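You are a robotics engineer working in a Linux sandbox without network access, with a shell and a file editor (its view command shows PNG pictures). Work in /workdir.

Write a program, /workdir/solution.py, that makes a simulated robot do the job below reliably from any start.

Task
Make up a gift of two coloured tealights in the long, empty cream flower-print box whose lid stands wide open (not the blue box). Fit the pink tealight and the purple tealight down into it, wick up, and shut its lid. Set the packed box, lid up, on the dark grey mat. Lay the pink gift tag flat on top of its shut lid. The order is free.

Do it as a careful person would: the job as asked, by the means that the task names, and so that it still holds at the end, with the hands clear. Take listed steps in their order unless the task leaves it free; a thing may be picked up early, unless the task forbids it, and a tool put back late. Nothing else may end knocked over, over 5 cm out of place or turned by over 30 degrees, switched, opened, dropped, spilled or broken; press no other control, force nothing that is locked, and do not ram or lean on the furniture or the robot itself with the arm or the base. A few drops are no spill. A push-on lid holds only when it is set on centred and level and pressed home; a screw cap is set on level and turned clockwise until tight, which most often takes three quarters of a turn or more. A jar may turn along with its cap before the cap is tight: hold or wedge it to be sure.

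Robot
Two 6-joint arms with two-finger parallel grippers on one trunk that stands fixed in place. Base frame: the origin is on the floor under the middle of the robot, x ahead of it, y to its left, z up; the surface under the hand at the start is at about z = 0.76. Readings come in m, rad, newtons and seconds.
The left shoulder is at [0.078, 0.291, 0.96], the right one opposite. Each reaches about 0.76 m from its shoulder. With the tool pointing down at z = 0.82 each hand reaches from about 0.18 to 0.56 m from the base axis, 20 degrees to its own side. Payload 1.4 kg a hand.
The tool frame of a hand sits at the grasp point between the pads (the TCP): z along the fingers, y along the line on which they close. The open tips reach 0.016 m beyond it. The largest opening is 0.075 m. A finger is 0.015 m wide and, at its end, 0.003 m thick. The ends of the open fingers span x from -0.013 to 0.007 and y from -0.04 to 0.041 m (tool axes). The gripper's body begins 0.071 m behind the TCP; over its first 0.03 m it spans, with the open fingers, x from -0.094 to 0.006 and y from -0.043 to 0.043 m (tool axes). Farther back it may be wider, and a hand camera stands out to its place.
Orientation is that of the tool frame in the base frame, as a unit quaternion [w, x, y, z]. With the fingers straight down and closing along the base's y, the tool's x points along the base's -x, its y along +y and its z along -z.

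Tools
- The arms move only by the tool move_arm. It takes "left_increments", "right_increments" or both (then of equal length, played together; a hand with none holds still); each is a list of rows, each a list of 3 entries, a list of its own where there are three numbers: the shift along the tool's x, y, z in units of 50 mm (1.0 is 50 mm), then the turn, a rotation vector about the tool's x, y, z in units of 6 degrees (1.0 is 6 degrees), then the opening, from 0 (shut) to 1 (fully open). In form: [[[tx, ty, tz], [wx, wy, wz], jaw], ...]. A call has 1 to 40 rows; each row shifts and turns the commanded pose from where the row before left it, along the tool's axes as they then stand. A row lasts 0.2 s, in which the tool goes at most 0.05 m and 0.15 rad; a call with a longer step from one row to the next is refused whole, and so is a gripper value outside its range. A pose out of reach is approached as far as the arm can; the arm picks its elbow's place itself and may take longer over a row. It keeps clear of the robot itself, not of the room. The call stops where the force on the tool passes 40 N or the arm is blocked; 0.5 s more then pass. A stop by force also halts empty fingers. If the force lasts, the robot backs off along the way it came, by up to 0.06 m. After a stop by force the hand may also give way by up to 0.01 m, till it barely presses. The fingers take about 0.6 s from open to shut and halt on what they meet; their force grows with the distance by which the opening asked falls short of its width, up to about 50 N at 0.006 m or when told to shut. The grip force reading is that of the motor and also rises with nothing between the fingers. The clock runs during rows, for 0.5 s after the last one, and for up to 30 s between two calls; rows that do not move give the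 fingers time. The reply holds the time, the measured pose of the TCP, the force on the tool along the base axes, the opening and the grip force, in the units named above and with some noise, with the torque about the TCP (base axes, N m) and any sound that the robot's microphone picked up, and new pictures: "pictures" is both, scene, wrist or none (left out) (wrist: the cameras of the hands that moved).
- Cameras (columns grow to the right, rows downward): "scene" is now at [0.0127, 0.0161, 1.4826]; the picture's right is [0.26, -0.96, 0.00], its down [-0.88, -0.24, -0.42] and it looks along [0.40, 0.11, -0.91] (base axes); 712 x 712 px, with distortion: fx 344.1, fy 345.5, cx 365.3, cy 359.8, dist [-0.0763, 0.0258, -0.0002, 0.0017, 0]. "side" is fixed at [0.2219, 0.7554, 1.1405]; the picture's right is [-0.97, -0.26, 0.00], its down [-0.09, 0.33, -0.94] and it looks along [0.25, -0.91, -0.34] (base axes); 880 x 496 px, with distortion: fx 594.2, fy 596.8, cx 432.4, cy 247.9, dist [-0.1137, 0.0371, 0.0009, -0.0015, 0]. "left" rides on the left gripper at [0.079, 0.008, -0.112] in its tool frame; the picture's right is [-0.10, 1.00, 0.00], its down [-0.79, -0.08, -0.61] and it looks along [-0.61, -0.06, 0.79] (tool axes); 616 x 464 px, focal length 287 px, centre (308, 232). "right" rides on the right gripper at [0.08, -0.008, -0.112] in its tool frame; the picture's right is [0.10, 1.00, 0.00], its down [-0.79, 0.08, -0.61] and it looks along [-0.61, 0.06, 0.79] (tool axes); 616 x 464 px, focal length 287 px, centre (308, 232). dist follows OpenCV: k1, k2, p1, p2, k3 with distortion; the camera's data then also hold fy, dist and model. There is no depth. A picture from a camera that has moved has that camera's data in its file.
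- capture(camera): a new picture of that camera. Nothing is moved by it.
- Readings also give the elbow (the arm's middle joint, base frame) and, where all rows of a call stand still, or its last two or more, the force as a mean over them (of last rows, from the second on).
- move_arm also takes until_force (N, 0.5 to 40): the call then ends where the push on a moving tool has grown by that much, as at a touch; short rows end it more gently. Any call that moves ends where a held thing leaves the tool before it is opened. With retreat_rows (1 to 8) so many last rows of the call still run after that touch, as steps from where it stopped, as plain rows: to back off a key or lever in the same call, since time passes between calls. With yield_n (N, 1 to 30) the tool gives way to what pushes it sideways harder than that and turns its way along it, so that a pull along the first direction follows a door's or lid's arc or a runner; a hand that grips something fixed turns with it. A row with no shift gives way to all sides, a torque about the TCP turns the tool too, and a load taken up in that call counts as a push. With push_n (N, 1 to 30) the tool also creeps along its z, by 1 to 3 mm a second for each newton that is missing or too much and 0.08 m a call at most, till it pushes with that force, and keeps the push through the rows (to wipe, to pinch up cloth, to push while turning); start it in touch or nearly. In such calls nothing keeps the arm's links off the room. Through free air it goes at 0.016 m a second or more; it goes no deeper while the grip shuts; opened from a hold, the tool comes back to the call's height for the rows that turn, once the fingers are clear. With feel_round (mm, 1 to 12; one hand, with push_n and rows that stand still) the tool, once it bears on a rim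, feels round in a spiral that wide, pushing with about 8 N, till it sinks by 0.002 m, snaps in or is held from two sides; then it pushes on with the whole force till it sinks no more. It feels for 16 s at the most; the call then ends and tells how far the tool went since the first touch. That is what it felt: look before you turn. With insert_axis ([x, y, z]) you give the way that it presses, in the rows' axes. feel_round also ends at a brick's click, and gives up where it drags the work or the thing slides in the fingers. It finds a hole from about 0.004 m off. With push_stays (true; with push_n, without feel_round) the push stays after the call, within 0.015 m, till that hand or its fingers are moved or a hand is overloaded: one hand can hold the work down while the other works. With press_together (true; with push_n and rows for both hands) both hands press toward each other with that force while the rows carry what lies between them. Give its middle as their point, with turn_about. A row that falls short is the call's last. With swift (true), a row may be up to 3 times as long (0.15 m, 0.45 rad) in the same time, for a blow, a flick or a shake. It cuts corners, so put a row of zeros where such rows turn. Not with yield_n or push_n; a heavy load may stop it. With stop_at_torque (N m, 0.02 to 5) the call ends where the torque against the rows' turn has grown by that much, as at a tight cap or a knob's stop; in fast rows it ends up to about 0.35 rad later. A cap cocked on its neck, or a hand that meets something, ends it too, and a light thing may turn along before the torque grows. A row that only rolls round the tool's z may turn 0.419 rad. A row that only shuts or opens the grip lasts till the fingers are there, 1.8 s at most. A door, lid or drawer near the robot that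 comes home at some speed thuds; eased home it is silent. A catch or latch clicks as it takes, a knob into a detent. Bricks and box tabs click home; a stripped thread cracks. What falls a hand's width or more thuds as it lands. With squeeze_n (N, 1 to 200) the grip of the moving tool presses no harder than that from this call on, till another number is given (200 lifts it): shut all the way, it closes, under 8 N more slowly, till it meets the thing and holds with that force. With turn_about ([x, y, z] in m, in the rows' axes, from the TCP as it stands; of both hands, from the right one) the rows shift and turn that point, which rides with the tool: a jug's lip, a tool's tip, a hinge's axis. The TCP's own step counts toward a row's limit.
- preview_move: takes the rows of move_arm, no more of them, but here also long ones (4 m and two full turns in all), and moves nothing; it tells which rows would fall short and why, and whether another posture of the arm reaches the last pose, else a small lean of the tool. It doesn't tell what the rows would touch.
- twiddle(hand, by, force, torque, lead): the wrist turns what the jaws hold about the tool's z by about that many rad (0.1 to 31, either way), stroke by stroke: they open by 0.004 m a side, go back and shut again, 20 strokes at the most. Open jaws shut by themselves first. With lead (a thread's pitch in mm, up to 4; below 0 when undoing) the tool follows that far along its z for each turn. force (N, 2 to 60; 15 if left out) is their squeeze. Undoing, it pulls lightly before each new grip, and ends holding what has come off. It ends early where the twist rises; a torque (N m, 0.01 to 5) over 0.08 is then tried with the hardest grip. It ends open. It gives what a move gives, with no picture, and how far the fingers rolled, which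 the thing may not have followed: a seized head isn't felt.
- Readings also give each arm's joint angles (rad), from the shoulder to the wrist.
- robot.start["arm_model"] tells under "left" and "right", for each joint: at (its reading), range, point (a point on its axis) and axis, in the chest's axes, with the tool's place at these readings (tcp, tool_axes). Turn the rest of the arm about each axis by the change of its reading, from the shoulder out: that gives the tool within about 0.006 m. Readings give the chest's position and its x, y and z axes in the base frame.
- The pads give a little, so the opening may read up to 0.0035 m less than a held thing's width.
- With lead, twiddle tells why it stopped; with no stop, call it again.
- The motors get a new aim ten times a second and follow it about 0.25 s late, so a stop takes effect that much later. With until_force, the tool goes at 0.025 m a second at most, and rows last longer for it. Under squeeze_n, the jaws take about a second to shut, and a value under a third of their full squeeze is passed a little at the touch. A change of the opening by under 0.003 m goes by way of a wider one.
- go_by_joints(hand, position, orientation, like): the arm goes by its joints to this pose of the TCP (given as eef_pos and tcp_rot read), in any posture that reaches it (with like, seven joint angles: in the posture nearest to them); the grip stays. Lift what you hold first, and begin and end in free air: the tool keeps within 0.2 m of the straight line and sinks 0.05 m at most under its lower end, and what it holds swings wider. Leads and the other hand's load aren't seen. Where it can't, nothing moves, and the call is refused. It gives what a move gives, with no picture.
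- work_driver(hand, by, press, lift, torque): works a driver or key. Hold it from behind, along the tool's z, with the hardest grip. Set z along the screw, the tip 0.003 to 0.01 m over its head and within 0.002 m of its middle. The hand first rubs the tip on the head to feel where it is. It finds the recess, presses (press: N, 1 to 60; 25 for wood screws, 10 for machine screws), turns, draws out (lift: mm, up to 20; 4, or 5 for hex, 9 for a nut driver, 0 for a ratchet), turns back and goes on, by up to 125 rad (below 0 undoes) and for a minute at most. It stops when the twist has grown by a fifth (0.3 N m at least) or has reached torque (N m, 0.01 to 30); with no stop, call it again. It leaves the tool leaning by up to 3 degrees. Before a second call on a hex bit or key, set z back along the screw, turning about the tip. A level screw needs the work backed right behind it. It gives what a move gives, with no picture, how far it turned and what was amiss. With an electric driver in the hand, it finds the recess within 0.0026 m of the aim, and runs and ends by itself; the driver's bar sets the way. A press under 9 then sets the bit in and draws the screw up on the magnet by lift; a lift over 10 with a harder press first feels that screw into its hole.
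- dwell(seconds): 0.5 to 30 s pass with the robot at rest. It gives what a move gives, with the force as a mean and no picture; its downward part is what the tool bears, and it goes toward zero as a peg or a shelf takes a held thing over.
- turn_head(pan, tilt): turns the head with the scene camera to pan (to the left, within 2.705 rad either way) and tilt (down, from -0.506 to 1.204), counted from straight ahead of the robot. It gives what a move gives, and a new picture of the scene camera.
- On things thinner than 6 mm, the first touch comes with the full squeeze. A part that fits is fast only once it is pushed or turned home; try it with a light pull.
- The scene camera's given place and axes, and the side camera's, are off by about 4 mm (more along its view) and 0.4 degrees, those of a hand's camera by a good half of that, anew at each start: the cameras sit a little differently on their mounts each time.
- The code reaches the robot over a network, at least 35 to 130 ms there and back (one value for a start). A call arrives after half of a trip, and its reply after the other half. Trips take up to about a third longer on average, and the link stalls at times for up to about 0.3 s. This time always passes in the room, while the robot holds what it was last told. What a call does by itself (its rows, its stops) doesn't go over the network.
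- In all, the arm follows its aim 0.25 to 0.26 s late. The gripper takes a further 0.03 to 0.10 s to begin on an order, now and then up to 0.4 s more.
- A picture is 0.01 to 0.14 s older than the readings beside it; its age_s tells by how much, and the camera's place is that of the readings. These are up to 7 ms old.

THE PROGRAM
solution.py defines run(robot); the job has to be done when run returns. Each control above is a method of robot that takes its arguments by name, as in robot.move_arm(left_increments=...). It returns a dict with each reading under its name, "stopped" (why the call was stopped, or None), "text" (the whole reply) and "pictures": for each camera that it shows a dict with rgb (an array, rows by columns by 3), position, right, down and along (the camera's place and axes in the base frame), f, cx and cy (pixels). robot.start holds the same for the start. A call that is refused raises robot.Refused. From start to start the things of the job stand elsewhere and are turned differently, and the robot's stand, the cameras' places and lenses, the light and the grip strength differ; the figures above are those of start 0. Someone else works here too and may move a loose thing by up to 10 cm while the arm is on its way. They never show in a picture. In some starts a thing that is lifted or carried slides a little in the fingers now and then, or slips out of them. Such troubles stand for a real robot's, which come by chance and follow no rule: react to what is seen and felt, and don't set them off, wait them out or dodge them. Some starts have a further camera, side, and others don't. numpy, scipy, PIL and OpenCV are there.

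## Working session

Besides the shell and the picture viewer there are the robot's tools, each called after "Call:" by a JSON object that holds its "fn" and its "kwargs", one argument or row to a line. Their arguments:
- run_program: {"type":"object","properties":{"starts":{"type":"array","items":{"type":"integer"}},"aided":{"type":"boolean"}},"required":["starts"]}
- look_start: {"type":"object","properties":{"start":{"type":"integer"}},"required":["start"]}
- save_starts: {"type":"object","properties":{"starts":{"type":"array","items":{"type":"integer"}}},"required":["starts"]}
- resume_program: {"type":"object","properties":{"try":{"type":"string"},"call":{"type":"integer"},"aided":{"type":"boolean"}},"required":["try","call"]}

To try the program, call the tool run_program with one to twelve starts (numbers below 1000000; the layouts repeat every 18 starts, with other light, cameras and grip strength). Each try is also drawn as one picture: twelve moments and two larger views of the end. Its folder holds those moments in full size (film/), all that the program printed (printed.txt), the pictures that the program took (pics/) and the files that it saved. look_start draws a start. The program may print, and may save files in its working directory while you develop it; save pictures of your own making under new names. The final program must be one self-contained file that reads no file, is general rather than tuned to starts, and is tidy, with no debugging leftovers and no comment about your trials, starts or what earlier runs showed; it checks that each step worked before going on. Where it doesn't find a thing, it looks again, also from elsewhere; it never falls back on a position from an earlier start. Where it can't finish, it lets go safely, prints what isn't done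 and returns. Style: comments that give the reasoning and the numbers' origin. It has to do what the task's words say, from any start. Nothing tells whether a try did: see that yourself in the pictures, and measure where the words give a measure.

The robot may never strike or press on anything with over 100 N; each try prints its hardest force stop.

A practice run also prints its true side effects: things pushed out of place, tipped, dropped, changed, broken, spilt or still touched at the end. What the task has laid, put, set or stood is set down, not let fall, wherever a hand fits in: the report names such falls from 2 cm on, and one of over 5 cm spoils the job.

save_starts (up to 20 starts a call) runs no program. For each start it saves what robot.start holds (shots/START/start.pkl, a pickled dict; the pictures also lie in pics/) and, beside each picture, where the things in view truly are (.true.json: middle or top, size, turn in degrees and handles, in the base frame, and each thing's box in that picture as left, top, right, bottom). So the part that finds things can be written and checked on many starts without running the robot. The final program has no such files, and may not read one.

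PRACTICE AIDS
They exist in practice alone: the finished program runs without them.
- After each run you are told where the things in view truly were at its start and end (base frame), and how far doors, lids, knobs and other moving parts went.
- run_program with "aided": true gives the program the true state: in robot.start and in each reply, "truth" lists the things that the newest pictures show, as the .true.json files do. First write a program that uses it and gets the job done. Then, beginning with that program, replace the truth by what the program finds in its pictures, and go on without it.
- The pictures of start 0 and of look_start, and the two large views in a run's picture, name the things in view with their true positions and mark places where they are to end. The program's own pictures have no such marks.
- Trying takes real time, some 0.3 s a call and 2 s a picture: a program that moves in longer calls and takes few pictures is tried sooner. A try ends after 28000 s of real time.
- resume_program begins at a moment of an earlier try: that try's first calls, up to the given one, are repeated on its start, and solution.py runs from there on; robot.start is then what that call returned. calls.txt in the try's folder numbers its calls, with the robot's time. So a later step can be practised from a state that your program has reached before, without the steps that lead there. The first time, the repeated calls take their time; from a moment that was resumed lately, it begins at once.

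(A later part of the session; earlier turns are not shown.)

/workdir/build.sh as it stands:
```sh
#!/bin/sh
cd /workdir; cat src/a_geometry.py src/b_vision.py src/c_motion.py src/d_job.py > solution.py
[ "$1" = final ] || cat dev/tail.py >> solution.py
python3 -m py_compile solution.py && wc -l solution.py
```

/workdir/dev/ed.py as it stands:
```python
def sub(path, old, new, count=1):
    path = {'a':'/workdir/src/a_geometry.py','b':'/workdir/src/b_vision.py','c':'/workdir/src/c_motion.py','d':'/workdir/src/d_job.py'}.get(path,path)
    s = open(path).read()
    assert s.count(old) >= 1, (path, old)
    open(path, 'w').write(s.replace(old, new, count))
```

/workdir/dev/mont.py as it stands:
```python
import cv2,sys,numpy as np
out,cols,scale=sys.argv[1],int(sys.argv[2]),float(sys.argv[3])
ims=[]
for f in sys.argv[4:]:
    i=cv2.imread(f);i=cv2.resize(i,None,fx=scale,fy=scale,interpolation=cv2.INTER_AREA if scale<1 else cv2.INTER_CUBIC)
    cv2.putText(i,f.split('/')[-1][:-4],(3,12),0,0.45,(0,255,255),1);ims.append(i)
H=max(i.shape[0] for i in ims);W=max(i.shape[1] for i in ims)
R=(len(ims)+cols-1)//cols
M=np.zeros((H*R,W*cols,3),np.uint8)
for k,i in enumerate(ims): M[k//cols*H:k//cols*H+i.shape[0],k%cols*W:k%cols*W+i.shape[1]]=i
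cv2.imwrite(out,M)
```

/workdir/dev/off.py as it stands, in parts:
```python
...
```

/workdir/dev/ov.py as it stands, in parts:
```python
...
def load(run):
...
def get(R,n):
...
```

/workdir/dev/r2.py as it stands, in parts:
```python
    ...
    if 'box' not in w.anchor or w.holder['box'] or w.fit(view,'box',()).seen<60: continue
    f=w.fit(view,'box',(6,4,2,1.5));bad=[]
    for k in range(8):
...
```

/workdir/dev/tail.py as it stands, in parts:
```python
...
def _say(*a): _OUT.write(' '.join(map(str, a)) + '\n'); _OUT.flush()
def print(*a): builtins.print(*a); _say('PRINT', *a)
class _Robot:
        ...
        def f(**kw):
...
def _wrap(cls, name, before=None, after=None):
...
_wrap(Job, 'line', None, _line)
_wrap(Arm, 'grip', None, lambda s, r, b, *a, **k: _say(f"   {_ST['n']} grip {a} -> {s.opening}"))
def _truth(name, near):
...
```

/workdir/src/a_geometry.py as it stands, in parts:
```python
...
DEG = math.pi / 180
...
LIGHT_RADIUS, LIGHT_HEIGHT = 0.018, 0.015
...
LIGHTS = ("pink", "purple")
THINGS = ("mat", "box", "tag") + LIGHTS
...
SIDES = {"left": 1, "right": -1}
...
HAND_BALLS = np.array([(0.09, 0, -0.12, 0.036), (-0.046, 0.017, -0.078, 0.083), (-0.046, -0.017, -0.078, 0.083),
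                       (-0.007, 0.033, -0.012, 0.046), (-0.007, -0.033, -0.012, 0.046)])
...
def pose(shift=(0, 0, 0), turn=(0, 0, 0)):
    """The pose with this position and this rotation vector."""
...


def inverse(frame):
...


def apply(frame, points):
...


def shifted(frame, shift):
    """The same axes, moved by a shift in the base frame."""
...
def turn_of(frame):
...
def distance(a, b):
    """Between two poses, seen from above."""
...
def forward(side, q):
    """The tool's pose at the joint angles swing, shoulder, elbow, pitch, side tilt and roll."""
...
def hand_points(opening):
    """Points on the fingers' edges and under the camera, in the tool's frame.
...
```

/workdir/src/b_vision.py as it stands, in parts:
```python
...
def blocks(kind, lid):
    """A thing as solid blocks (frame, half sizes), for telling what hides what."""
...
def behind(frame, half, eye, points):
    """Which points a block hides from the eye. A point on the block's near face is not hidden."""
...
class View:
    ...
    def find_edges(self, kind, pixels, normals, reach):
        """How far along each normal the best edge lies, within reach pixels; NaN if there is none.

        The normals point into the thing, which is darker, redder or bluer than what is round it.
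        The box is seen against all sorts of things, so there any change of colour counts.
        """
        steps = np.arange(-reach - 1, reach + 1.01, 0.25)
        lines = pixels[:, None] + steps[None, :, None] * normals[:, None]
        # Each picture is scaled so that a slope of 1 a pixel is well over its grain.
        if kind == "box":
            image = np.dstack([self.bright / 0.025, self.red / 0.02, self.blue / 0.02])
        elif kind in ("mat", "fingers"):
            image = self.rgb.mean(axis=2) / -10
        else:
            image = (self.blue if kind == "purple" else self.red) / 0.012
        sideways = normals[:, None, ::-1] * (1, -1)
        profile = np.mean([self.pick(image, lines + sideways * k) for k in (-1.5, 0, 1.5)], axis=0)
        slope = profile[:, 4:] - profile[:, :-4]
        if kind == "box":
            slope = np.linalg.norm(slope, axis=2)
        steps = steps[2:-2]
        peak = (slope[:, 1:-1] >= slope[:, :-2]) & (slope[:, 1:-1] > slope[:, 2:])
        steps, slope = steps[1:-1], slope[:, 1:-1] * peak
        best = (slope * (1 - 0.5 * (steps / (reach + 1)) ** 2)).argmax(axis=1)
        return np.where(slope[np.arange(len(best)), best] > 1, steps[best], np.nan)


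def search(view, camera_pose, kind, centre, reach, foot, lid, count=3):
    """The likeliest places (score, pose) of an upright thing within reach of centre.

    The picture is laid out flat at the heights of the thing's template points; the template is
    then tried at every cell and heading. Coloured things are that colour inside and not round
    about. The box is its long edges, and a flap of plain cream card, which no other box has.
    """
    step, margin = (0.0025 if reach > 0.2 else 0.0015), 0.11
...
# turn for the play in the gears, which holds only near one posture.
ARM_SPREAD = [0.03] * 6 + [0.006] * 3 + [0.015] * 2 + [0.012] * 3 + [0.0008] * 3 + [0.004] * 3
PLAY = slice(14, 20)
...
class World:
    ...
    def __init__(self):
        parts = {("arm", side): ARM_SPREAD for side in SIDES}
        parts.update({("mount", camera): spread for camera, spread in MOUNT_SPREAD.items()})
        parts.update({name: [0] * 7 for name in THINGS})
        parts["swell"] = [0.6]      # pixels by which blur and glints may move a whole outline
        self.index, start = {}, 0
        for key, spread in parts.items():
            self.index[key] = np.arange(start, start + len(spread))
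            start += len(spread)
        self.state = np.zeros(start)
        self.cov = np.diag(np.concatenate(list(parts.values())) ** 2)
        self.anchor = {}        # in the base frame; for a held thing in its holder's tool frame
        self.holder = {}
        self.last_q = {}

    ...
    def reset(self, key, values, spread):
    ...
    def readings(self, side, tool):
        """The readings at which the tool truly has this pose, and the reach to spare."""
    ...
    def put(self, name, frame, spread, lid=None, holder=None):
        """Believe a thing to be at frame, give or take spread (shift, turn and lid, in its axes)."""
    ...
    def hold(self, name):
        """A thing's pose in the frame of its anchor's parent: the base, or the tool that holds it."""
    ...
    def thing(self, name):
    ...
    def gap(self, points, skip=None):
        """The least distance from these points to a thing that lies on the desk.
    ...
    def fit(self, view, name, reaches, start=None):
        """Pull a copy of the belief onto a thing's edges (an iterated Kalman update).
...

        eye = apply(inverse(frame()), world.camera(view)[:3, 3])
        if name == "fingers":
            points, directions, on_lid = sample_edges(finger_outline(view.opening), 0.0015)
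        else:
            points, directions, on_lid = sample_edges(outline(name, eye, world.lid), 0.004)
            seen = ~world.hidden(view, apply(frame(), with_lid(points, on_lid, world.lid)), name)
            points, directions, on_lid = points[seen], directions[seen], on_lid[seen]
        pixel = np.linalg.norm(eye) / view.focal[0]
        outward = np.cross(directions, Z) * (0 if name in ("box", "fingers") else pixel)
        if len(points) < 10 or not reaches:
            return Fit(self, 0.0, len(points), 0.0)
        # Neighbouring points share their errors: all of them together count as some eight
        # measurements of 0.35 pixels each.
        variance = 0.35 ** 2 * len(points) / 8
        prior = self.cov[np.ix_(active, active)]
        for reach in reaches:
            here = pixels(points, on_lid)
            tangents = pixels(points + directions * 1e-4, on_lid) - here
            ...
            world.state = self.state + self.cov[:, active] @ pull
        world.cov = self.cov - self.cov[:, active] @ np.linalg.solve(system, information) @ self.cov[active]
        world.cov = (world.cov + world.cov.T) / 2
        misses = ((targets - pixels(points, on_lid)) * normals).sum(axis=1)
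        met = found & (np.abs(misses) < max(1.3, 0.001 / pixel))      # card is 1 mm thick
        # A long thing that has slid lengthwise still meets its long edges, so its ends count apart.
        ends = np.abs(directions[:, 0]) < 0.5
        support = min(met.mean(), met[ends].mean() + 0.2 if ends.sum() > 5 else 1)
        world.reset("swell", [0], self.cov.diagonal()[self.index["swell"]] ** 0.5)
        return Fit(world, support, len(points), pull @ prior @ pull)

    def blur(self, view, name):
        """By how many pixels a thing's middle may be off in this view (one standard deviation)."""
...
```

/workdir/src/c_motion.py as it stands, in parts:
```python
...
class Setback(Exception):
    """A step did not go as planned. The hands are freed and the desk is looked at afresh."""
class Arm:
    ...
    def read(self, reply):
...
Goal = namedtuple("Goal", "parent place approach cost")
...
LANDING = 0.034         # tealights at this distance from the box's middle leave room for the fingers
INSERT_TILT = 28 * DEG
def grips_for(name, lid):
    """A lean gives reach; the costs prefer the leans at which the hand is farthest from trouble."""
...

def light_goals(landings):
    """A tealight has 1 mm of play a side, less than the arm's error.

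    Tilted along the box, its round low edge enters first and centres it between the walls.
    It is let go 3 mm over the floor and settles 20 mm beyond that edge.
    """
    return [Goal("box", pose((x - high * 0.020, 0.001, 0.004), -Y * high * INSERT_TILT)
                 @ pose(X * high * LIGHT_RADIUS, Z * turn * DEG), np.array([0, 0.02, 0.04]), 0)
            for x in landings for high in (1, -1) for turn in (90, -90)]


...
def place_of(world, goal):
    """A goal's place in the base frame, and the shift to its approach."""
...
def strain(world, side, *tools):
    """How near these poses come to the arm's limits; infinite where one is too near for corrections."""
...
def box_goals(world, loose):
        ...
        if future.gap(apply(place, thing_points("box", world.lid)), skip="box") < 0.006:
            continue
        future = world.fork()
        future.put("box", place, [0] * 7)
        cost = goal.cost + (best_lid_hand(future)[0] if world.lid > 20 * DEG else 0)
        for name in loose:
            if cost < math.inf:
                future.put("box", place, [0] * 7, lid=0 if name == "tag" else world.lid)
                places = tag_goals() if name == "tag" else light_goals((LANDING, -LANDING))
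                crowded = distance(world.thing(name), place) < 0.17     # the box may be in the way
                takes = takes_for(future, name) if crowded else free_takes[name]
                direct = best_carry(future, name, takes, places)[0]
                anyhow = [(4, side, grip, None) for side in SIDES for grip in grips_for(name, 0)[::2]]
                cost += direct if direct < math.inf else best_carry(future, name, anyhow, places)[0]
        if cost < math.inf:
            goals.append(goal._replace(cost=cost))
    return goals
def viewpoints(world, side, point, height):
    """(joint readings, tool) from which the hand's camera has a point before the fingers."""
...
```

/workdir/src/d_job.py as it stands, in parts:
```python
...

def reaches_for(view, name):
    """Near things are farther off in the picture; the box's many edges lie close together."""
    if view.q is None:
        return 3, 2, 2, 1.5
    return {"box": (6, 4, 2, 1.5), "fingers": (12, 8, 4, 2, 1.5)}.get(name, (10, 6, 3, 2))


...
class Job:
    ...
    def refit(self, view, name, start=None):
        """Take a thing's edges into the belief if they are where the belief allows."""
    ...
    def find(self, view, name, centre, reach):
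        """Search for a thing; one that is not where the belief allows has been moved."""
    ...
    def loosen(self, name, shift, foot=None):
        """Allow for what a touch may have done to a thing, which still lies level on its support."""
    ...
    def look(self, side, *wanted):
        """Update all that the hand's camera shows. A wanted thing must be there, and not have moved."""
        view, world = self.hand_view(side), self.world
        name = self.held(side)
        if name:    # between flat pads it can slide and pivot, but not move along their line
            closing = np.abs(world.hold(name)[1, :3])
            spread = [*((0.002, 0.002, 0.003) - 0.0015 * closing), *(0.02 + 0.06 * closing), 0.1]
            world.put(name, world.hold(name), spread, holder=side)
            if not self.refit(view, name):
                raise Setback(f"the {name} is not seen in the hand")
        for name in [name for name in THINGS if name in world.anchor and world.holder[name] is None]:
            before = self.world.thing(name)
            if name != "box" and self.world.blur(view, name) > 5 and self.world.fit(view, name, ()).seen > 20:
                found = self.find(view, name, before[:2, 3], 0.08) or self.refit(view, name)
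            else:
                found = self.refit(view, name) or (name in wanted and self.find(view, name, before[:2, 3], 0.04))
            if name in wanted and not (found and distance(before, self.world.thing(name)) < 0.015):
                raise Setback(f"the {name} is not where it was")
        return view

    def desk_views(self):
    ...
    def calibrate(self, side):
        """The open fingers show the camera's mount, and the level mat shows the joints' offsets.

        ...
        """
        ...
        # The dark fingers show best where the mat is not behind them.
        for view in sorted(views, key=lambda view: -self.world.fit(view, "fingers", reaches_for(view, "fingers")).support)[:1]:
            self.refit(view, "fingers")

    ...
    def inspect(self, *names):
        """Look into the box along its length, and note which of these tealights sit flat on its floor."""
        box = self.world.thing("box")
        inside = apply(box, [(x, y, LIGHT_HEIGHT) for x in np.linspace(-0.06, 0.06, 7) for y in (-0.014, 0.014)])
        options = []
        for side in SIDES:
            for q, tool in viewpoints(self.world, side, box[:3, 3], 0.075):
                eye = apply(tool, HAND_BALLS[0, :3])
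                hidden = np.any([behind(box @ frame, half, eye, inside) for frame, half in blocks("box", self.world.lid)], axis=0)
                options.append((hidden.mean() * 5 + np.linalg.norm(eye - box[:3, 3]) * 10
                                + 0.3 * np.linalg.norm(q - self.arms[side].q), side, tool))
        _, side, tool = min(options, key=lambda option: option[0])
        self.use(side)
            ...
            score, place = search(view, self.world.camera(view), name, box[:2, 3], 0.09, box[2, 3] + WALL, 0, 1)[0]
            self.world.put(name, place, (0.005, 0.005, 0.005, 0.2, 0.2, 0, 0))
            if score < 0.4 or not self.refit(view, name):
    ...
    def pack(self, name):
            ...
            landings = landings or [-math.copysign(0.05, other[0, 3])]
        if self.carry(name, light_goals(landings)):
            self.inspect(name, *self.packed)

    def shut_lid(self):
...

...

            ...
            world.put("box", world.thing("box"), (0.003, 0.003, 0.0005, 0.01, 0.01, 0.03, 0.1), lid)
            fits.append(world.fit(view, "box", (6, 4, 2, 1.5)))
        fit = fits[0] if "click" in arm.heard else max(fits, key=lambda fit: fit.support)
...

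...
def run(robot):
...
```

```bash
cd /workdir; grep -n -B5 -m1 "PRINT Look" runs/021_start4/out.txt | cut -c1-190; echo; awk '/== pack/{c++} c>=1 && c<=2' runs/021_start4/out.txt | grep -v "search\|scene\| tag \| mat " | cut -c1-180 | head -90
```

```text
84-== put left box call 30
85-   32 line l to [387.9  37.1 822.2] err [-0.7  0.6  1.9] rot [0.  0.  0.3] f [1.5, -0.1, -0.9] w 0.0003
86-      fit 33 left box 0.89/81 s0 d [-0.2 -0.2  0.4] at [306.9  47.5 801.5] tilt 0.2 yaw 171.0 lid 122 truth-est [6.1 1.5 0.5] tilt 1
87-      fit 33 left mat 0.20/60 s5 d [0.  0.1 0. ] at [307.7  47.8 760.1] tilt 0.2 yaw 80.6 truth-est [ 2.3 -3.8 -0.1] tilt 0 BAD
88-      search mat 0.41@0.309,0.046 0.36@0.296,0.061 0.32@0.326,0.057
89:PRINT Looking afresh: the mat is not where it was

== pack ['pink'] call 63 t=193
== take right pink lean 15 at [-3.1  0.  22.5] call 63
   64 line r to [465.6 -69.  846.5] err [ 0.4 -1.4 -1.5] rot [-0.  -0.2 -0.3] f [-4.0, -1.8, 1.7] w 0.0538
      fit 65 right box 0.74/86 s1 d [ 0.2  0.  -0.1] at [304.7  49.9 769.1] tilt 0.1 yaw 169.6 lid 126 truth-est [ 2.3 -3.9 -0.1] tilt 0
      fit 65 right pink 1.00/32 s2 d [ 0.4 -0.1 -0.1] at [468.3 -67.  764.2] tilt 0.9 truth-est [ 0.7 -4.   0.8] tilt 0
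   66 line r to [465.8 -69.1 808.6] err [-0.5  0.5  0.3] rot [-0.1 -0.   0.1] f [-0.9, 0.1, 1.9] w 0.0538
      fit 67 right box 0.90/67 s1 d [-0.  -0.   0.1] at [304.5  50.  769.1] tilt 0.1 yaw 169.6 lid 127 truth-est [ 2.5 -4.  -0.1] tilt 0
      fit 67 right pink 1.00/32 s1 d [-0.1 -0.   0.1] at [468.4 -67.1 764.4] tilt 0.8 truth-est [ 0.6 -3.9  0.6] tilt 0
   68 line r to [465.9 -69.1 786.8] err [0.2 0.3 0. ] rot [-0.  -0.1  0.1] f [0.6, -0.2, 1.7] w 0.0538
   69 grip (0,) -> 0.0351
   70 line r to [465.9 -69.1 820.8] err [-1.7 -0.7 -5.7] rot [-0.4  1.  -0. ] f [-0.4, 0.6, -2.9] w 0.0351
      fit 71 right pink 0.81/32 s1 d [0.7 0.2 0.1] at [469.6 -66.  797.8] tilt 0.6 truth-est [-0.6 -4.  -0.8] tilt 0
      fit 71 right box 0.88/73 s1 d [ 0.  0. -0.] at [304.5  50.  769. ] tilt 0.2 yaw 169.5 lid 127 truth-est [ 2.5 -4.  -0. ] tilt 0
== put right pink call 71
   72 line r to [279.4  28.1 839.3] err [ 1.9 -2.4 -0.1] rot [-0.2 -0.4 -0.3] f [3.2, 3.2, -0.8] w 0.0351
      fit 73 right pink 0.94/32 s2 d [-0.5  1.3 -0.6] at [272.8  33.4 820.8] tilt 27.5 truth-est [ 8.2 -7.4 -8.8] tilt 28
      fit 73 right box 0.78/114 s3 d [-0.1  0.1 -0.3] at [304.5  50.1 768.9] tilt 0.2 yaw 169.6 lid 127 truth-est [ 2.5 -4.1  0.1] tilt 0
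      fit 73 right purple 1.00/15 s1 d [-0.1 -0.1  0.1] at [549.2 255.1 759.4] tilt 0.4 truth-est [-0.2 -6.1  0.6] tilt 0
   74 line r to [283.5  47.  821.5] err [-1.9  0.1  2.8] rot [0.3 0.  0.2] f [-3.1, -3.1, 0.4] w 0.0351
      fit 75 right pink 0.97/32 s1 d [-0.5  0.8 -0.4] at [272.6  55.4 805.8] tilt 28.1 truth-est [ 6.4 -6.4 -7.8] tilt 28
      fit 75 right box 0.81/118 s1 d [-0.1  0.1 -0.1] at [304.4  50.1 768.8] tilt 0.3 yaw 169.7 lid 127 truth-est [ 2.6 -4.1  0.2] tilt 0
      fit 75 right purple 1.00/32 s1 d [-0.1 -0.  -0. ] at [549.1 255.1 759.3] tilt 0.5 truth-est [-0.1 -6.1  0.7] tilt 0
   76 line r to [284.   46.4 821.9] err [0.3 1.2 0.5] rot [ 0.4 -0.   0.1] f [-2.1, -1.9, -0.2] w 0.0351
   77 line r to [284.   46.4 799.9] err [-0.9  1.5  0.3] rot [-0.   0.1  0.3] f [0.4, 0.5, 1.4] w 0.0351
== release ['right'] call 77 t=225
   78 grip (0.0465,) -> 0.047
   79 line r to [303.6  31.1 842.6] err [-1.4  1.4 -1.8] rot [-0.   0.2  0. ] f [-0.9, -0.1, -2.1] w 0.047
== inspect ['pink'] call 79 t=229
   80 line r to [304.5  74.3 861.3] err [2.5 3.2 3.2] rot [ 0.8 -0.4  0.2] f [-1.6, -2.9, 0.0] w 0.0752
      fit 81 right box 0.94/201 s5 d [ 0.4  0.8 -0.5] at [304.9  50.9 768.3] tilt 0.1 yaw 170.2 lid 136 truth-est [ 2.1 -4.9  0.7] tilt 0
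      fit 81 right purple 1.00/20 s1 d [0.  0.2 0. ] at [549.  254.9 759.5] tilt 0.4 truth-est [-0.  -5.9  0.5] tilt 0
      fit 81 right pink 0.93/28 s2 d [2.2 2.8 4.2] at [278.5  53.4 773.4] tilt 6.4 truth-est [ 0.5 -4.4 -3.4] tilt 0
   packed {}
== survey [] call 81 t=232
   82 line r to [ 152.3 -553.7  976. ] err [ 0.  -1.2  1.3] rot [-0.3  0.1  0.2] f [2.5, -3.8, 1.2] w 0.0752
== pack ['pink'] call 83 t=240
== inspect ['pink'] call 83 t=240
   84 line l to [325.5  37.6 860.7] err [-0.4 -1.1  0.9] rot [-0.3  0.3 -0. ] f [-4.6, 4.7, -0.1] w 0.0751
      fit 85 left box 1.00/89 s2 d [ 0.1 -0.1 -0.1] at [304.6  49.6 768.1] tilt 0.1 yaw 170.3 lid 135 truth-est [ 2.4 -3.6  0.9] tilt 0
      fit 85 left pink 1.00/28 s3 d [-0.9  0.1  5.5] at [273.7  52.7 774.6] tilt 11.6 truth-est [ 5.3 -3.7 -4.6] tilt 0
   packed {}
== take right pink lean 15 at [-3.1  0.  22.5] call 85
   86 line l to [152.3 553.7 976. ] err [-0.9  0.5 -0.7] rot [-0.1  0.   0.3] f [2.0, 3.8, 1.1] w 0.0751
   87 line r to [277.3  50.9 856.9] err [0.4 0.4 1.4] rot [ 0.2 -0.1  0.1] f [0.0, -1.3, 2.0] w 0.0541
      fit 88 right box 0.84/168 s1 d [-0.   0.   0.1] at [304.6  49.7 768.1] tilt 0.1 yaw 170.3 lid 135 truth-est [ 2.4 -3.7  0.9] tilt 0
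      fit 88 right pink 0.66/32 s8 d [ 0.4  0.  -3.1] at [274.   52.8 771.5] tilt 9.4 truth-est [ 5.  -3.8 -1.5] tilt 0 BAD
      fit 88 right pink* 0.62/32 s8 d [ 0.3  0.  -3.2] at [274.   52.8 771.4] tilt 9.6 truth-est [ 5.  -3.8 -1.4] tilt 0 BAD
      fit 88 right pink 0.84/25 s4 d [3.4 1.  1. ] at [275.6  53.8 770. ] tilt 2.6 truth-est [ 3.4 -4.8  0. ] tilt 0
   89 line r to [274.1  50.  814.3] err [-0.3 -1.  -0.7] rot [-0.4  0.2 -0.1] f [3.8, 3.6, -0.4] w 0.0541
      fit 90 right box 0.83/128 s3 d [-0.1  0.1  0.4] at [304.5  49.7 768.5] tilt 0.1 yaw 170.3 lid 134 truth-est [ 2.5 -3.7  0.5] tilt 0
      fit 90 right pink 0.88/24 s12 d [ 1.1 -1.1  1.2] at [276.6  53.  771.3] tilt 3.5 truth-est [ 2.4 -4.  -1.3] tilt 0
   91 line r to [275.   48.9 815.5] err [-0.8 -0.6 -1.3] rot [-0.1  0.3 -0. ] f [-0.4, 1.0, -1.6] w 0.0541
   92 line r to [275.   48.9 815.5] err [0.8 0.6 1.1] rot [ 0.1 -0.5  0.2] f [-0.5, -1.3, -1.8] w 0.0541
   93 line r to [275.   48.9 793.5] err [-0.   0.3  2.2] rot [0.2 0.  0.1] f [-0.6, -0.4, 3.3] w 0.0541
   94 grip (0,) -> 0.0348
   95 line r to [275.   48.9 827.5] err [-0.4 -1.7 -2.4] rot [-0.1  0.3 -0.1] f [-0.3, -0.2, -2.0] w 0.0348
      fit 96 right pink 1.00/32 s3 d [ 0.2  1.3 -2.8] at [276.6  53.1 800.4] tilt 1.1 truth-est [-0.6 -4.1  0.6] tilt 0
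      fit 96 right box 0.85/132 s9 d [ 0. -0. -0.] at [304.8  49.7 768.4] tilt 0.1 yaw 170.4 lid 134 truth-est [ 2.2 -5.7  0.6] tilt 0
      fit 96 right purple 1.00/13 s1 d [ 0.1 -0.  -0.1] at [548.7 254.9 759.4] tilt 0.5 truth-est [ 0.3 -5.9  0.6] tilt 0
== put right pink call 96
   97 line r to [318.4  20.1 842.8] err [ 0.7 -1.7 -0. ] rot [-0.5 -0.1 -0.1] f [0.7, 0.2, -0.7] w 0.0348
      fit 98 right pink 1.00/32 s2 d [ 1.1  0.9 -0.8] at [332.4  23.2 820.1] tilt 29.0 truth-est [-3.4 -5.2 -8.1] tilt 27
      fit 98 right box 0.66/103 s2 d [ 0.1 -0.  -0.1] at [304.9  49.7 768.3] tilt 0.1 yaw 170.4 lid 134 truth-est [ 2.1 -5.7  0.7] tilt 0
   99 line r to [321.1  38.6 825.5] err [1.9 2.1 2.5] rot [ 0.7 -0.6 -0.1] f [-0.2, -0.2, 1.2] w 0.0348
      fit 100 right pink 1.00/32 s1 d [ 0.3  0.6 -0.3] at [336.6  46.6 805.1] tilt 29.2 truth-est [-3.6 -5.6 -7.1] tilt 27
      fit 100 right box 0.69/118 s2 d [ 0.  -0.  -0.1] at [304.9  49.6 768.2] tilt 0.2 yaw 170.4 lid 134 truth-est [ 2.1 -5.6  0.8] tilt 0
   101 line r to [321.   38.  825.9] err [-0.1 -0.8 -1.4] rot [-0.1  0.1  0. ] f [-2.2, -4.3, -1.0] w 0.0348
   102 line r to [321.   38.  825.9] err [0.2 1.1 0.4] rot [-0.  -0.1  0.1] f [-1.4, -4.3, 0.6] w 0.0348
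   103 line r to [321.   38.  803.9] err [-0.3  0.2  1.1] rot [ 0.2 -0.2  0. ] f [-0.8, -2.8, 2.2] w 0.0348
== release ['right'] call 103 t=290
   104 grip (0.0465,) -> 0.047
   105 line r to [296.9  26.5 846.2] err [ 0.8  0.9 -0.7] rot [0.1 0.1 0.2] f [2.6, 2.2, -0.2] w 0.047
== inspect ['pink'] call 105 t=294
   106 line r to [292.3  27.8 860.4] err [-0.3  0.4  1.9] rot [ 0.1 -0.2 -0.1] f [-1.8, -1.2, 2.2] w 0.0747
      fit 107 right box 0.76/167 s1 d [ 0.2 -1.3 -0.1] at [305.2  48.3 768.1] tilt 0.1 yaw 171.0 lid 135 truth-est [ 1.8 -4.3  0.9] tilt 0
      fit 107 right pink 0.96/25 s0 d [ 2.4 -2.2  0.2] at [333.   41.6 769.2] tilt 1.1 truth-est [ 2.  -2.6  0.8] tilt 0
   packed {'pink': (array([-28.7,   2.4,   1.1]), 1.0)}
== survey [] call 107 t=298
   108 line r to [ 152.3 -553.7  976. ] err [ 0.   1.2 -1.1] rot [ 0.2 -0.1 -0.2] f [2.3, -4.5, 0.1] w 0.0747
```

```bash
cd /workdir && cat > dev/pv.py <<'EOF'
# pv.py run out cols scale calls... : the hand pictures of these calls
exec(open('/workdir/dev/ov.py').read().split("if __name__")[0])
import subprocess
R=load(sys.argv[1])
subprocess.run(['python3','/workdir/dev/mont.py',*sys.argv[2:5],*[R[int(n)][0] for n in sys.argv[5:]]])
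EOF
python3 dev/pv.py runs/021_start4 v/m.png 2 1.2 81 85 107 33
```

```text
(no output)
```

View /workdir/v/m.png

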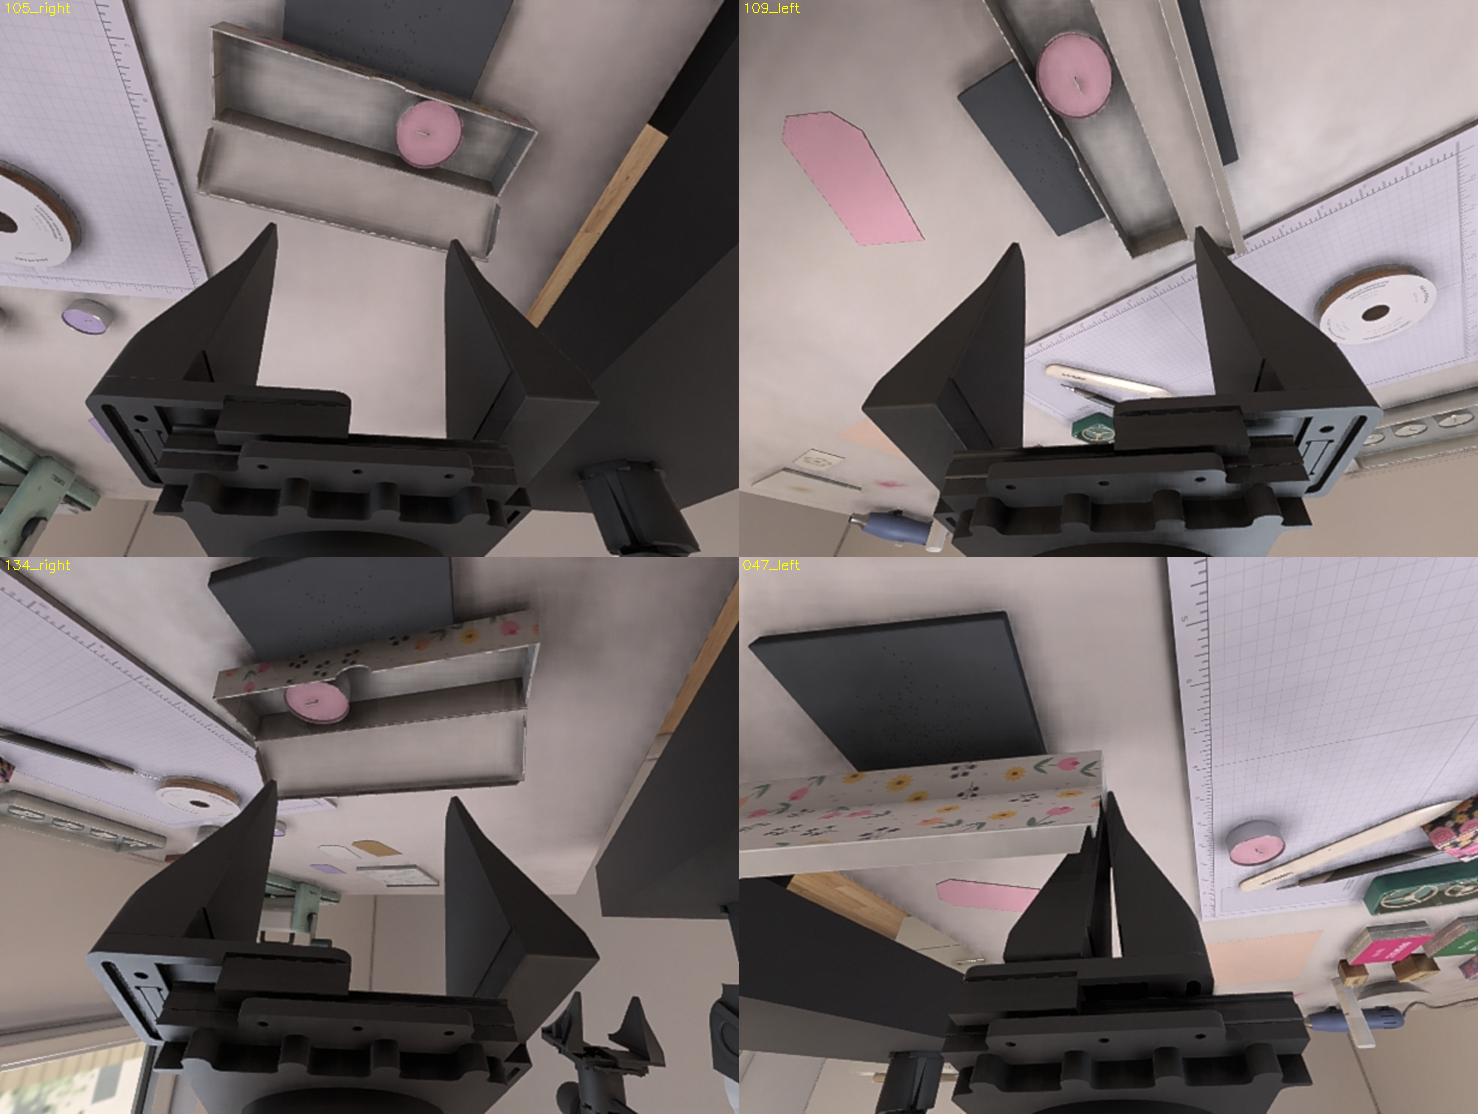

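```bash
cd /workdir && awk '/== pack \[.purple/{c++} c>=1 && c<=2' runs/021_start4/out.txt | grep -v "search\|scene\| tag \| mat " | cut -c1-180 | head -40
```

```text
== pack ['purple'] call 109 t=306
== take left purple lean 15 at [-3.1  0.  22.5] call 109
   110 line l to [545.5 255.5 841.8] err [ 1.8 -1.7  3. ] rot [-0.2 -0.5 -0.2] f [-6.4, 0.9, 1.7] w 0.054
      fit 111 left purple 1.00/32 s1 d [-0.3 -0.1  0.2] at [548.2 255.1 759.5] tilt 0.5 truth-est [ 0.8 -6.1  0.5] tilt 0
   112 line l to [545.2 255.3 804. ] err [-1.3 -1.1  0.5] rot [-0.  -0.1 -0.1] f [2.6, 0.3, 0.8] w 0.054
      fit 113 left purple 1.00/32 s1 d [ 0.  0. -0.] at [548.2 255.2 759.5] tilt 0.5 truth-est [ 0.8 -6.2  0.5] tilt 0
   114 line l to [545.3 255.3 804. ] err [-1.1 -0.4 -1.6] rot [-0.1  0.1 -0.1] f [-10.3, 0.3, 1.3] w 0.054
   115 line l to [545.3 255.3 804. ] err [ 1.4 -0.2  0.8] rot [-0.1 -0.1  0. ] f [-6.6, 0.4, -1.3] w 0.054
   116 line l to [545.3 255.3 782. ] err [0.4 1.3 0.9] rot [0.2 0.1 0.2] f [4.7, -1.0, 1.4] w 0.054
   117 grip (0,) -> 0.035
   118 line l to [545.3 255.3 816. ] err [-1.   0.4 -4.8] rot [0.2 0.5 0.2] f [2.7, -0.2, -2.9] w 0.035
      fit 119 left purple 1.00/32 s2 d [-1.  -0.3  1.3] at [546.8 255.2 792.5] tilt 3.0 truth-est [ 2.2 -5.2 -1.5] tilt 0
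== put left purple call 119
PRINT Looking afresh: the purple cannot be put down as it is held
   120 grip (0,) -> 0.035
   121 line l to [544.8 255.6 808.2] err [-2.4  0.7 -1.9] rot [-0.1  0.5 -0.2] f [2.8, -0.6, 0.5] w 0.035
   122 line l to [544.8 255.6 777.2] err [2.7 0.5 4.9] rot [ 0.2 -0.4  0.1] f [-0.5, 0.3, 1.2] w 0.035
== release ['left'] call 122 t=331
   123 grip (0.0465,) -> 0.0468
   124 line l to [531.8 256.5 828.4] err [-0.3  0.4 -1.5] rot [ 0.1  0.1 -0.1] f [10.4, -1.2, -1.8] w 0.0468
== survey [] call 124 t=335
   125 line l to [152.3 553.7 976. ] err [-2.2 -2.  -0.1] rot [-0.  -0.5  0.4] f [1.6, 3.0, 0.6] w 0.0468
== pack ['purple'] call 126 t=340
== take left purple lean 15 at [-3.1  0.  22.5] call 126
   127 line l to [548.9 256.4 842. ] err [ 0.2 -1.8  2.2] rot [ 0.1 -0.6 -0.3] f [3.7, -0.6, 1.2] w 0.054
      fit 128 left purple 1.00/32 s0 d [0. 0. 0.] at [552.  256.4 759.6] tilt 0.0 truth-est [ 1.  -6.4  0.4] tilt 0
   129 line l to [548.9 256.4 804.1] err [-0.   0.4  0.4] rot [-0.1  0.1  0.1] f [0.2, -0.5, 2.7] w 0.054
      fit 130 left purple 1.00/32 s1 d [ 0.2  0.1 -0. ] at [552.1 256.5 759.6] tilt 0.2 truth-est [ 0.9 -6.5  0.4] tilt 0
   131 line l to [549.1 256.6 782. ] err [-0.5  0.4 -1.3] rot [-0.1  0.2  0.1] f [1.1, -1.2, 2.0] w 0.054
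   132 grip (0,) -> 0.0348
   133 line l to [549.1 256.6 816. ] err [ 0.7 -0.2 -4. ] rot [-0.1  0.6  0.1] f [3.8, 0.2, -1.8] w 0.0348
      fit 134 left purple 0.91/32 s4 d [-2.2 -0.3  1.6] at [551.4 255.8 793.8] tilt 3.8 truth-est [ 2.6 -4.8 -1.8] tilt 1
== put left purple call 134
PRINT Looking afresh: the purple cannot be put down as it is held
   135 grip (0,) -> 0.0348
   136 line l to [549.4 256.8 807.7] err [-1.6  1.3  0.2] rot [0.2 0.1 0.3] f [-2.2, -0.2, 0.1] w 0.0348
   137 line l to [549.4 256.8 776.7] err [1.4 0.  4.3] rot [-0.4 -0.6 -0.2] f [0.8, -0.3, 2.0] w 0.0348
== release ['left'] call 137 t=364
   138 grip (0.0465,) -> 0.0468
   139 line l to [534.4 256.7 827.2] err [0.4 0.6 0.5] rot [ 0.  -0.1  0. ] f [4.2, -0.3, -0.8] w 0.0468
```

```bash
cd /workdir && cat > dev/r3.py <<'EOF'
exec(open('/workdir/dev/ov.py').read().split("if __name__")[0]);exec(open('/workdir/src/c_motion.py').read())
R=load('runs/021_start4');view,w,rgb=get(R,119)
pre=w.hold('purple')
closing=np.abs(w.hold('purple')[1,:3]);w.put('purple',w.hold('purple'),[*((0.002, 0.002, 0.003) - 0.0015 * closing), *(0.02 + 0.06 * closing), 0.1],holder='left')
w=w.fit(view,'purple',(10,6,3,2)).world
print('lid',w.lid/DEG, 'tool in thing',inverse(pre)[:3,3]*1000,inverse(w.hold('purple'))[:3,3]*1000, turn_of(inverse(pre)@w.hold('purple'))/DEG)
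g=grips_for('purple',0)[3]
for goal in light_goals([0.0393]):
  for tool in (g.tool,inverse(pre),inverse(w.hold('purple'))):
    place,app=place_of(w,goal);T=place@tool
    q,spare=w.readings('left',T)
    print(np.round(q,2),round(spare,3),'strain',round(strain(w,'left',T,shifted(T,app)),2),'gap',round(w.gap(apply(T,hand_points(g.release)),skip='purple')*1000,1))
EOF
python3 dev/r3.py; CROP=240,140,380,260 K=5 python3 - <<'EOF'
import sys;sys.argv=['','runs/021_start4','v/m.png','purple','113','119','134','130']
exec(open('/workdir/dev/ov.py').read())
EOF
```

```text
lid 135.3842641127455 tool in thing [-3.7 -0.1 20.1] [-3.5  0.3 18.6] [0.3 2.6 0. ]
[-0.7  0.8  1.6  1.1  0.5  1. ] 0.113 strain 0.37 gap 3.9
[-0.7  0.8  1.6  1.1  0.5  1. ] 0.115 strain 0.37 gap 1.9
[-0.7  0.8  1.6  1.   0.5  1. ] 0.12 strain 0.35 gap 0.3
[-0.7  0.8  1.4  1.4  0.1 -2.1] 0.093 strain inf gap 3.9
[-0.7  0.9  1.4  1.4  0.1 -2.1] 0.094 strain inf gap 1.6
[-0.8  0.9  1.4  1.4  0.  -2.1] 0.09 strain inf gap 0.6
[-1.1  0.2  2.5 -0.1 -0.2  0.7] 0.308 strain inf gap 0.0
[-1.1  0.2  2.5 -0.1 -0.2  0.7] 0.308 strain inf gap 1.0
[-1.1  0.2  2.6 -0.2 -0.2  0.7] 0.316 strain inf gap 0.6
[-1.1  0.3  2.4  0.4 -0.5 -2.6] 0.269 strain inf gap 0.0
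[-1.1  0.3  2.4  0.4 -0.5 -2.6] 0.269 strain inf gap 1.0
[-1.1  0.3  2.3  0.5 -0.5 -2.6] 0.26 strain inf gap 1.0
```

View /workdir/v/m.png

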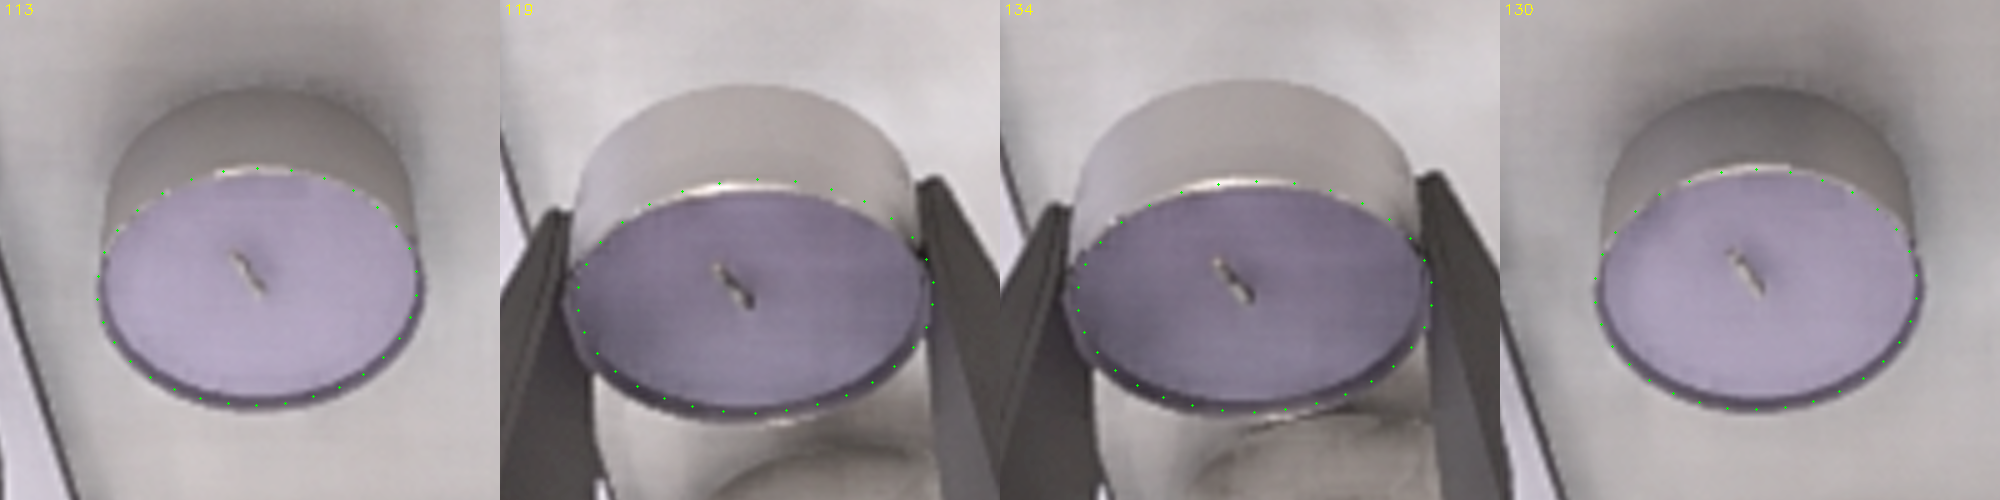

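```bash
cd /workdir && python3 - <<'EOF'
exec(open('/workdir/dev/ed.py').read())
sub('b','''        steps = steps[2:-2]
        peak = (slope[:, 1:-1] >= slope[:, :-2]) & (slope[:, 1:-1] > slope[:, 2:])
        steps, slope = steps[1:-1], slope[:, 1:-1] * peak
        best = (slope * (1 - 0.5 * (steps / (reach + 1)) ** 2)).argmax(axis=1)
        return np.where(slope[np.arange(len(best)), best] > 1, steps[best], np.nan)''','''        peak = (slope[:, 1:-1] >= slope[:, :-2]) & (slope[:, 1:-1] > slope[:, 2:])
        steps, slope, rows = steps[3:-3], slope[:, 1:-1] * peak, np.arange(len(pixels))
        expected, width = np.zeros(len(pixels)), reach + 1
        if reach > 6:       # from afar, the whole outline first slides to where it meets most edges
            slides = np.array([s for s in itertools.product(range(-reach, reach + 1), repeat=2)
                               if math.hypot(*s) < reach - 1])
            meets = cv2.dilate(np.clip(slope, 0, 2), np.ones((1, 11)))      # within 1.25 pixels
            score = meets[rows, np.int32((slides @ normals.T - steps[0]) * 4)].mean(axis=1)
            slide = slides[(score * (1 - 0.2 * (slides ** 2).sum(axis=1) / reach ** 2)).argmax()]
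            expected, width = normals @ slide, 4
        slope = slope * (np.abs(steps - expected[:, None]) < width)
        best = (slope * (1 - 0.5 * ((steps - expected[:, None]) / width) ** 2)).argmax(axis=1)
        return np.where(slope[rows, best] > 1, steps[best], np.nan)''')
sub('b','''        parts["swell"] = [0.6]      # pixels by which blur and glints may move a whole outline
''','''        parts["swell"] = [1]        # of a whole outline in one picture, in standard deviations
''')
sub('b','''        pixel = np.linalg.norm(eye) / view.focal[0]
        outward = np.cross(directions, Z) * (0 if name in ("box", "fingers") else pixel)
''','''        # Blur moves a coloured outline in or out by half a pixel; a tealight's rim, which may or
        # may not mirror the wax, by 0.4 mm more.
        pixel = np.linalg.norm(eye) / view.focal[0]
        swell = 0 if name in ("box", "fingers") else pixel / 2 + 0.0004 * (name in LIGHTS)
        outward = np.cross(directions, Z) * swell
''')
sub('b','''world.reset("swell", [0], self.cov.diagonal()[self.index["swell"]] ** 0.5)''','''world.reset("swell", 0, 1)''')
sub('b','''[0.0008] * 3 + [0.004] * 3''','''[0.0012] * 3 + [0.005] * 3''')
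sub('d','''    """Near things are farther off in the picture; the box's many edges lie close together."""
    if view.q is None:
        return 3, 2, 2, 1.5
    return {"box": (6, 4, 2, 1.5), "fingers": (12, 8, 4, 2, 1.5)}.get(name, (10, 6, 3, 2))
''','''    """In a hand's picture, 20 pixels are some 10 mm."""
    return (3, 2, 2, 1.5) if view.q is None else (20, 5, 3, 2, 1.5)
''')
sub('d','def reaches_for(view, name):','def reaches_for(view):')
sub('d','reaches_for(view, name)','reaches_for(view)')
sub('d','reaches_for(view, "fingers")','reaches_for(view)')
sub('d','world.fit(view, "box", (6, 4, 2, 1.5))','world.fit(view, "box", reaches_for(view))')
sub('d','''        for name in [name for name in THINGS if name in world.anchor and world.holder[name] is None]:
            before = self.world.thing(name)
            if name != "box" and self.world.blur(view, name) > 5 and self.world.fit(view, name, ()).seen > 20:
                found = self.find(view, name, before[:2, 3], 0.08) or self.refit(view, name)
            else:
                found = self.refit(view, name) or (name in wanted and self.find(view, name, before[:2, 3], 0.04))
            if name in wanted and not (found and distance(before, self.world.thing(name)) < 0.015):
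                raise Setback(f"the {name} is not where it was")
        return view
''','''        lying = [name for name in THINGS if name in world.anchor and world.holder[name] is None]
        for name in sorted(lying, key=lambda name: name in wanted):
            before = self.world.thing(name)
            lost = name != "box" and self.world.blur(view, name) > 8 and self.world.fit(view, name, ()).seen > 20
            if lost and self.find(view, name, before[:2, 3], 0.08) or self.refit(view, name):
                if distance(before, self.world.thing(name)) < 0.015:
                    continue
            if name in wanted:      # a small shift, the arm's or its own, is simply followed
                self.loosen(name, 0.005)
                if not (self.refit(view, name) and distance(before, self.world.thing(name)) < 0.015):
                    raise Setback(f"the {name} is not where it was")
        return view
''')
sub('d','''        """Look into the box along its length, and note which of these tealights sit flat on its floor."""
        box = self.world.thing("box")
        inside = apply(box, [(x, y, LIGHT_HEIGHT) for x in np.linspace(-0.06, 0.06, 7) for y in (-0.014, 0.014)])
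        options = []
        for side in SIDES:
            for q, tool in viewpoints(self.world, side, box[:3, 3], 0.075):
                eye = apply(tool, HAND_BALLS[0, :3])
                hidden = np.any([behind(box @ frame, half, eye, inside) for frame, half in blocks("box", self.world.lid)], axis=0)
                options.append((hidden.mean() * 5 + np.linalg.norm(eye - box[:3, 3]) * 10
                                + 0.3 * np.linalg.norm(q - self.arms[side].q), side, tool))
''','''        """Note which of these tealights sit flat on the box's floor.

        Seen aslant over the front wall, one that rides high shows out of line with the walls.
        """
        box, options = self.world.thing("box"), []
        for side in SIDES:
            for q, tool in viewpoints(self.world, side, box[:3, 3], 0.075):
                eye = apply(inverse(box) @ tool, HAND_BALLS[0, :3])
                cost = np.linalg.norm(eye - (0, 0.1, 0.14)) + 0.02 * np.linalg.norm(q - self.arms[side].q)
                options.append((cost, side, tool))
''')
sub('d','(0.005, 0.005, 0.005, 0.2, 0.2, 0, 0)','(0.005, 0.003, 0.004, 0.1, 0.1, 0, 0)')
sub('c','''    It is let go 3 mm over the floor and settles 20 mm beyond that edge.
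    """
    return [Goal("box", pose((x - high * 0.020, 0.001, 0.004), -Y * high * INSERT_TILT)
                 @ pose(X * high * LIGHT_RADIUS, Z * turn * DEG), np.array([0, 0.02, 0.04]), 0)
            for x in landings for high in (1, -1) for turn in (90, -90)]''','''    It is let go 3 mm over the floor, or a little higher where the lower finger needs that, and
    settles some 18 mm beyond that edge.
    """
    return [Goal("box", pose((x - high * 0.018, 0.001, 0.004 + rise), -Y * high * INSERT_TILT)
                 @ pose(X * high * LIGHT_RADIUS, Z * turn * DEG), np.array([0, 0.02, 0.04]), 200 * rise)
            for x in landings for high in (1, -1) for turn in (90, -90) for rise in rises]''')
sub('c','def light_goals(landings):','def light_goals(landings, rises):')
sub('c','light_goals((LANDING, -LANDING))','light_goals((LANDING, -LANDING), [0])')
sub('d','light_goals(landings)','light_goals(landings, (0, 0.002, 0.004))')
sub('/workdir/dev/tail.py','''_wrap(Arm, 'grip', None, lambda s, r, b, *a, **k: _say(f"   {_ST['n']} grip {a} -> {s.opening}"))''','''_wrap(Arm, 'grip', lambda s, *a, **k: forward(s.side, s.q), lambda s, r, b, *a, **k: _say(f"   {_ST['n']} grip {a} -> {s.opening} moved {(forward(s.side, s.q) - b)[:3,3]*1000} f {_ST['o'][s.side+'_ft_force']}"))''')
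EOF
./build.sh; sed -i 's/(6,4,2,1.5)/(20,5,3,2,1.5)/g' dev/r2.py dev/ov4.py; python3 dev/r2.py runs/021_start4 | paste - - - ; python3 - <<'EOF'
exec(open('/workdir/dev/ov.py').read().split("if __name__")[0])
R=load('runs/021_start4');view,w,rgb=get(R,33)
for n in ('box','mat'):
    t=time.time();f=w.fit(view,n,(20,5,3,2,1.5));w=f.world;print(n,f[1:],time.time()-t,w.thing('box')[:3,3]*1000)
EOF
```

```text
1508 solution.py
5 0.98/104 s1 wrong 0.98 0.93 0.70	10 0.95/101 s1 wrong 0.80 0.78 0.76	13 0.80/96 s2 wrong 0.83 0.74 0.74
18 0.97/116 s0 wrong 0.68 0.67 0.54	22 0.92/186 s4 wrong 0.61 0.55 0.52	24 0.94/141 s0 wrong 0.46 0.45 0.45
43 0.91/186 s4 wrong 0.72 0.62 0.58	45 0.94/142 s1 wrong 0.59 0.55 0.53	65 0.74/85 s1 wrong 0.68 0.63 0.53
67 0.81/68 s0 wrong 0.60 0.54 0.52	71 0.86/72 s2 wrong 0.83 0.57 0.56	73 0.32/114 s3 wrong 0.77 0.52 0.49
75 0.78/118 s3 wrong 0.66 0.47 0.45	81 0.90/201 s3 wrong 0.62 0.47 0.44	85 1.00/89 s3 wrong 0.75 0.36 0.31
88 0.86/168 s1 wrong 0.55 0.43 0.40	90 0.84/129 s1 wrong 0.63 0.52 0.50	96 0.83/132 s9 wrong 0.62 0.54 0.52
98 0.83/104 s4 wrong 0.68 0.45 0.35	100 0.77/118 s5 wrong 0.58 0.58 0.51	107 0.77/167 s1 wrong 0.55 0.42 0.38
box (np.float64(0.7901234567901234), 81, np.float64(1.7171820097156671)) 0.043035030364990234 [307.   47.6 801. ]
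mat (np.float64(0.9830508474576272), 59, np.float64(19.954172318339126)) 0.07412433624267578 [309.   50.3 798.9]
```

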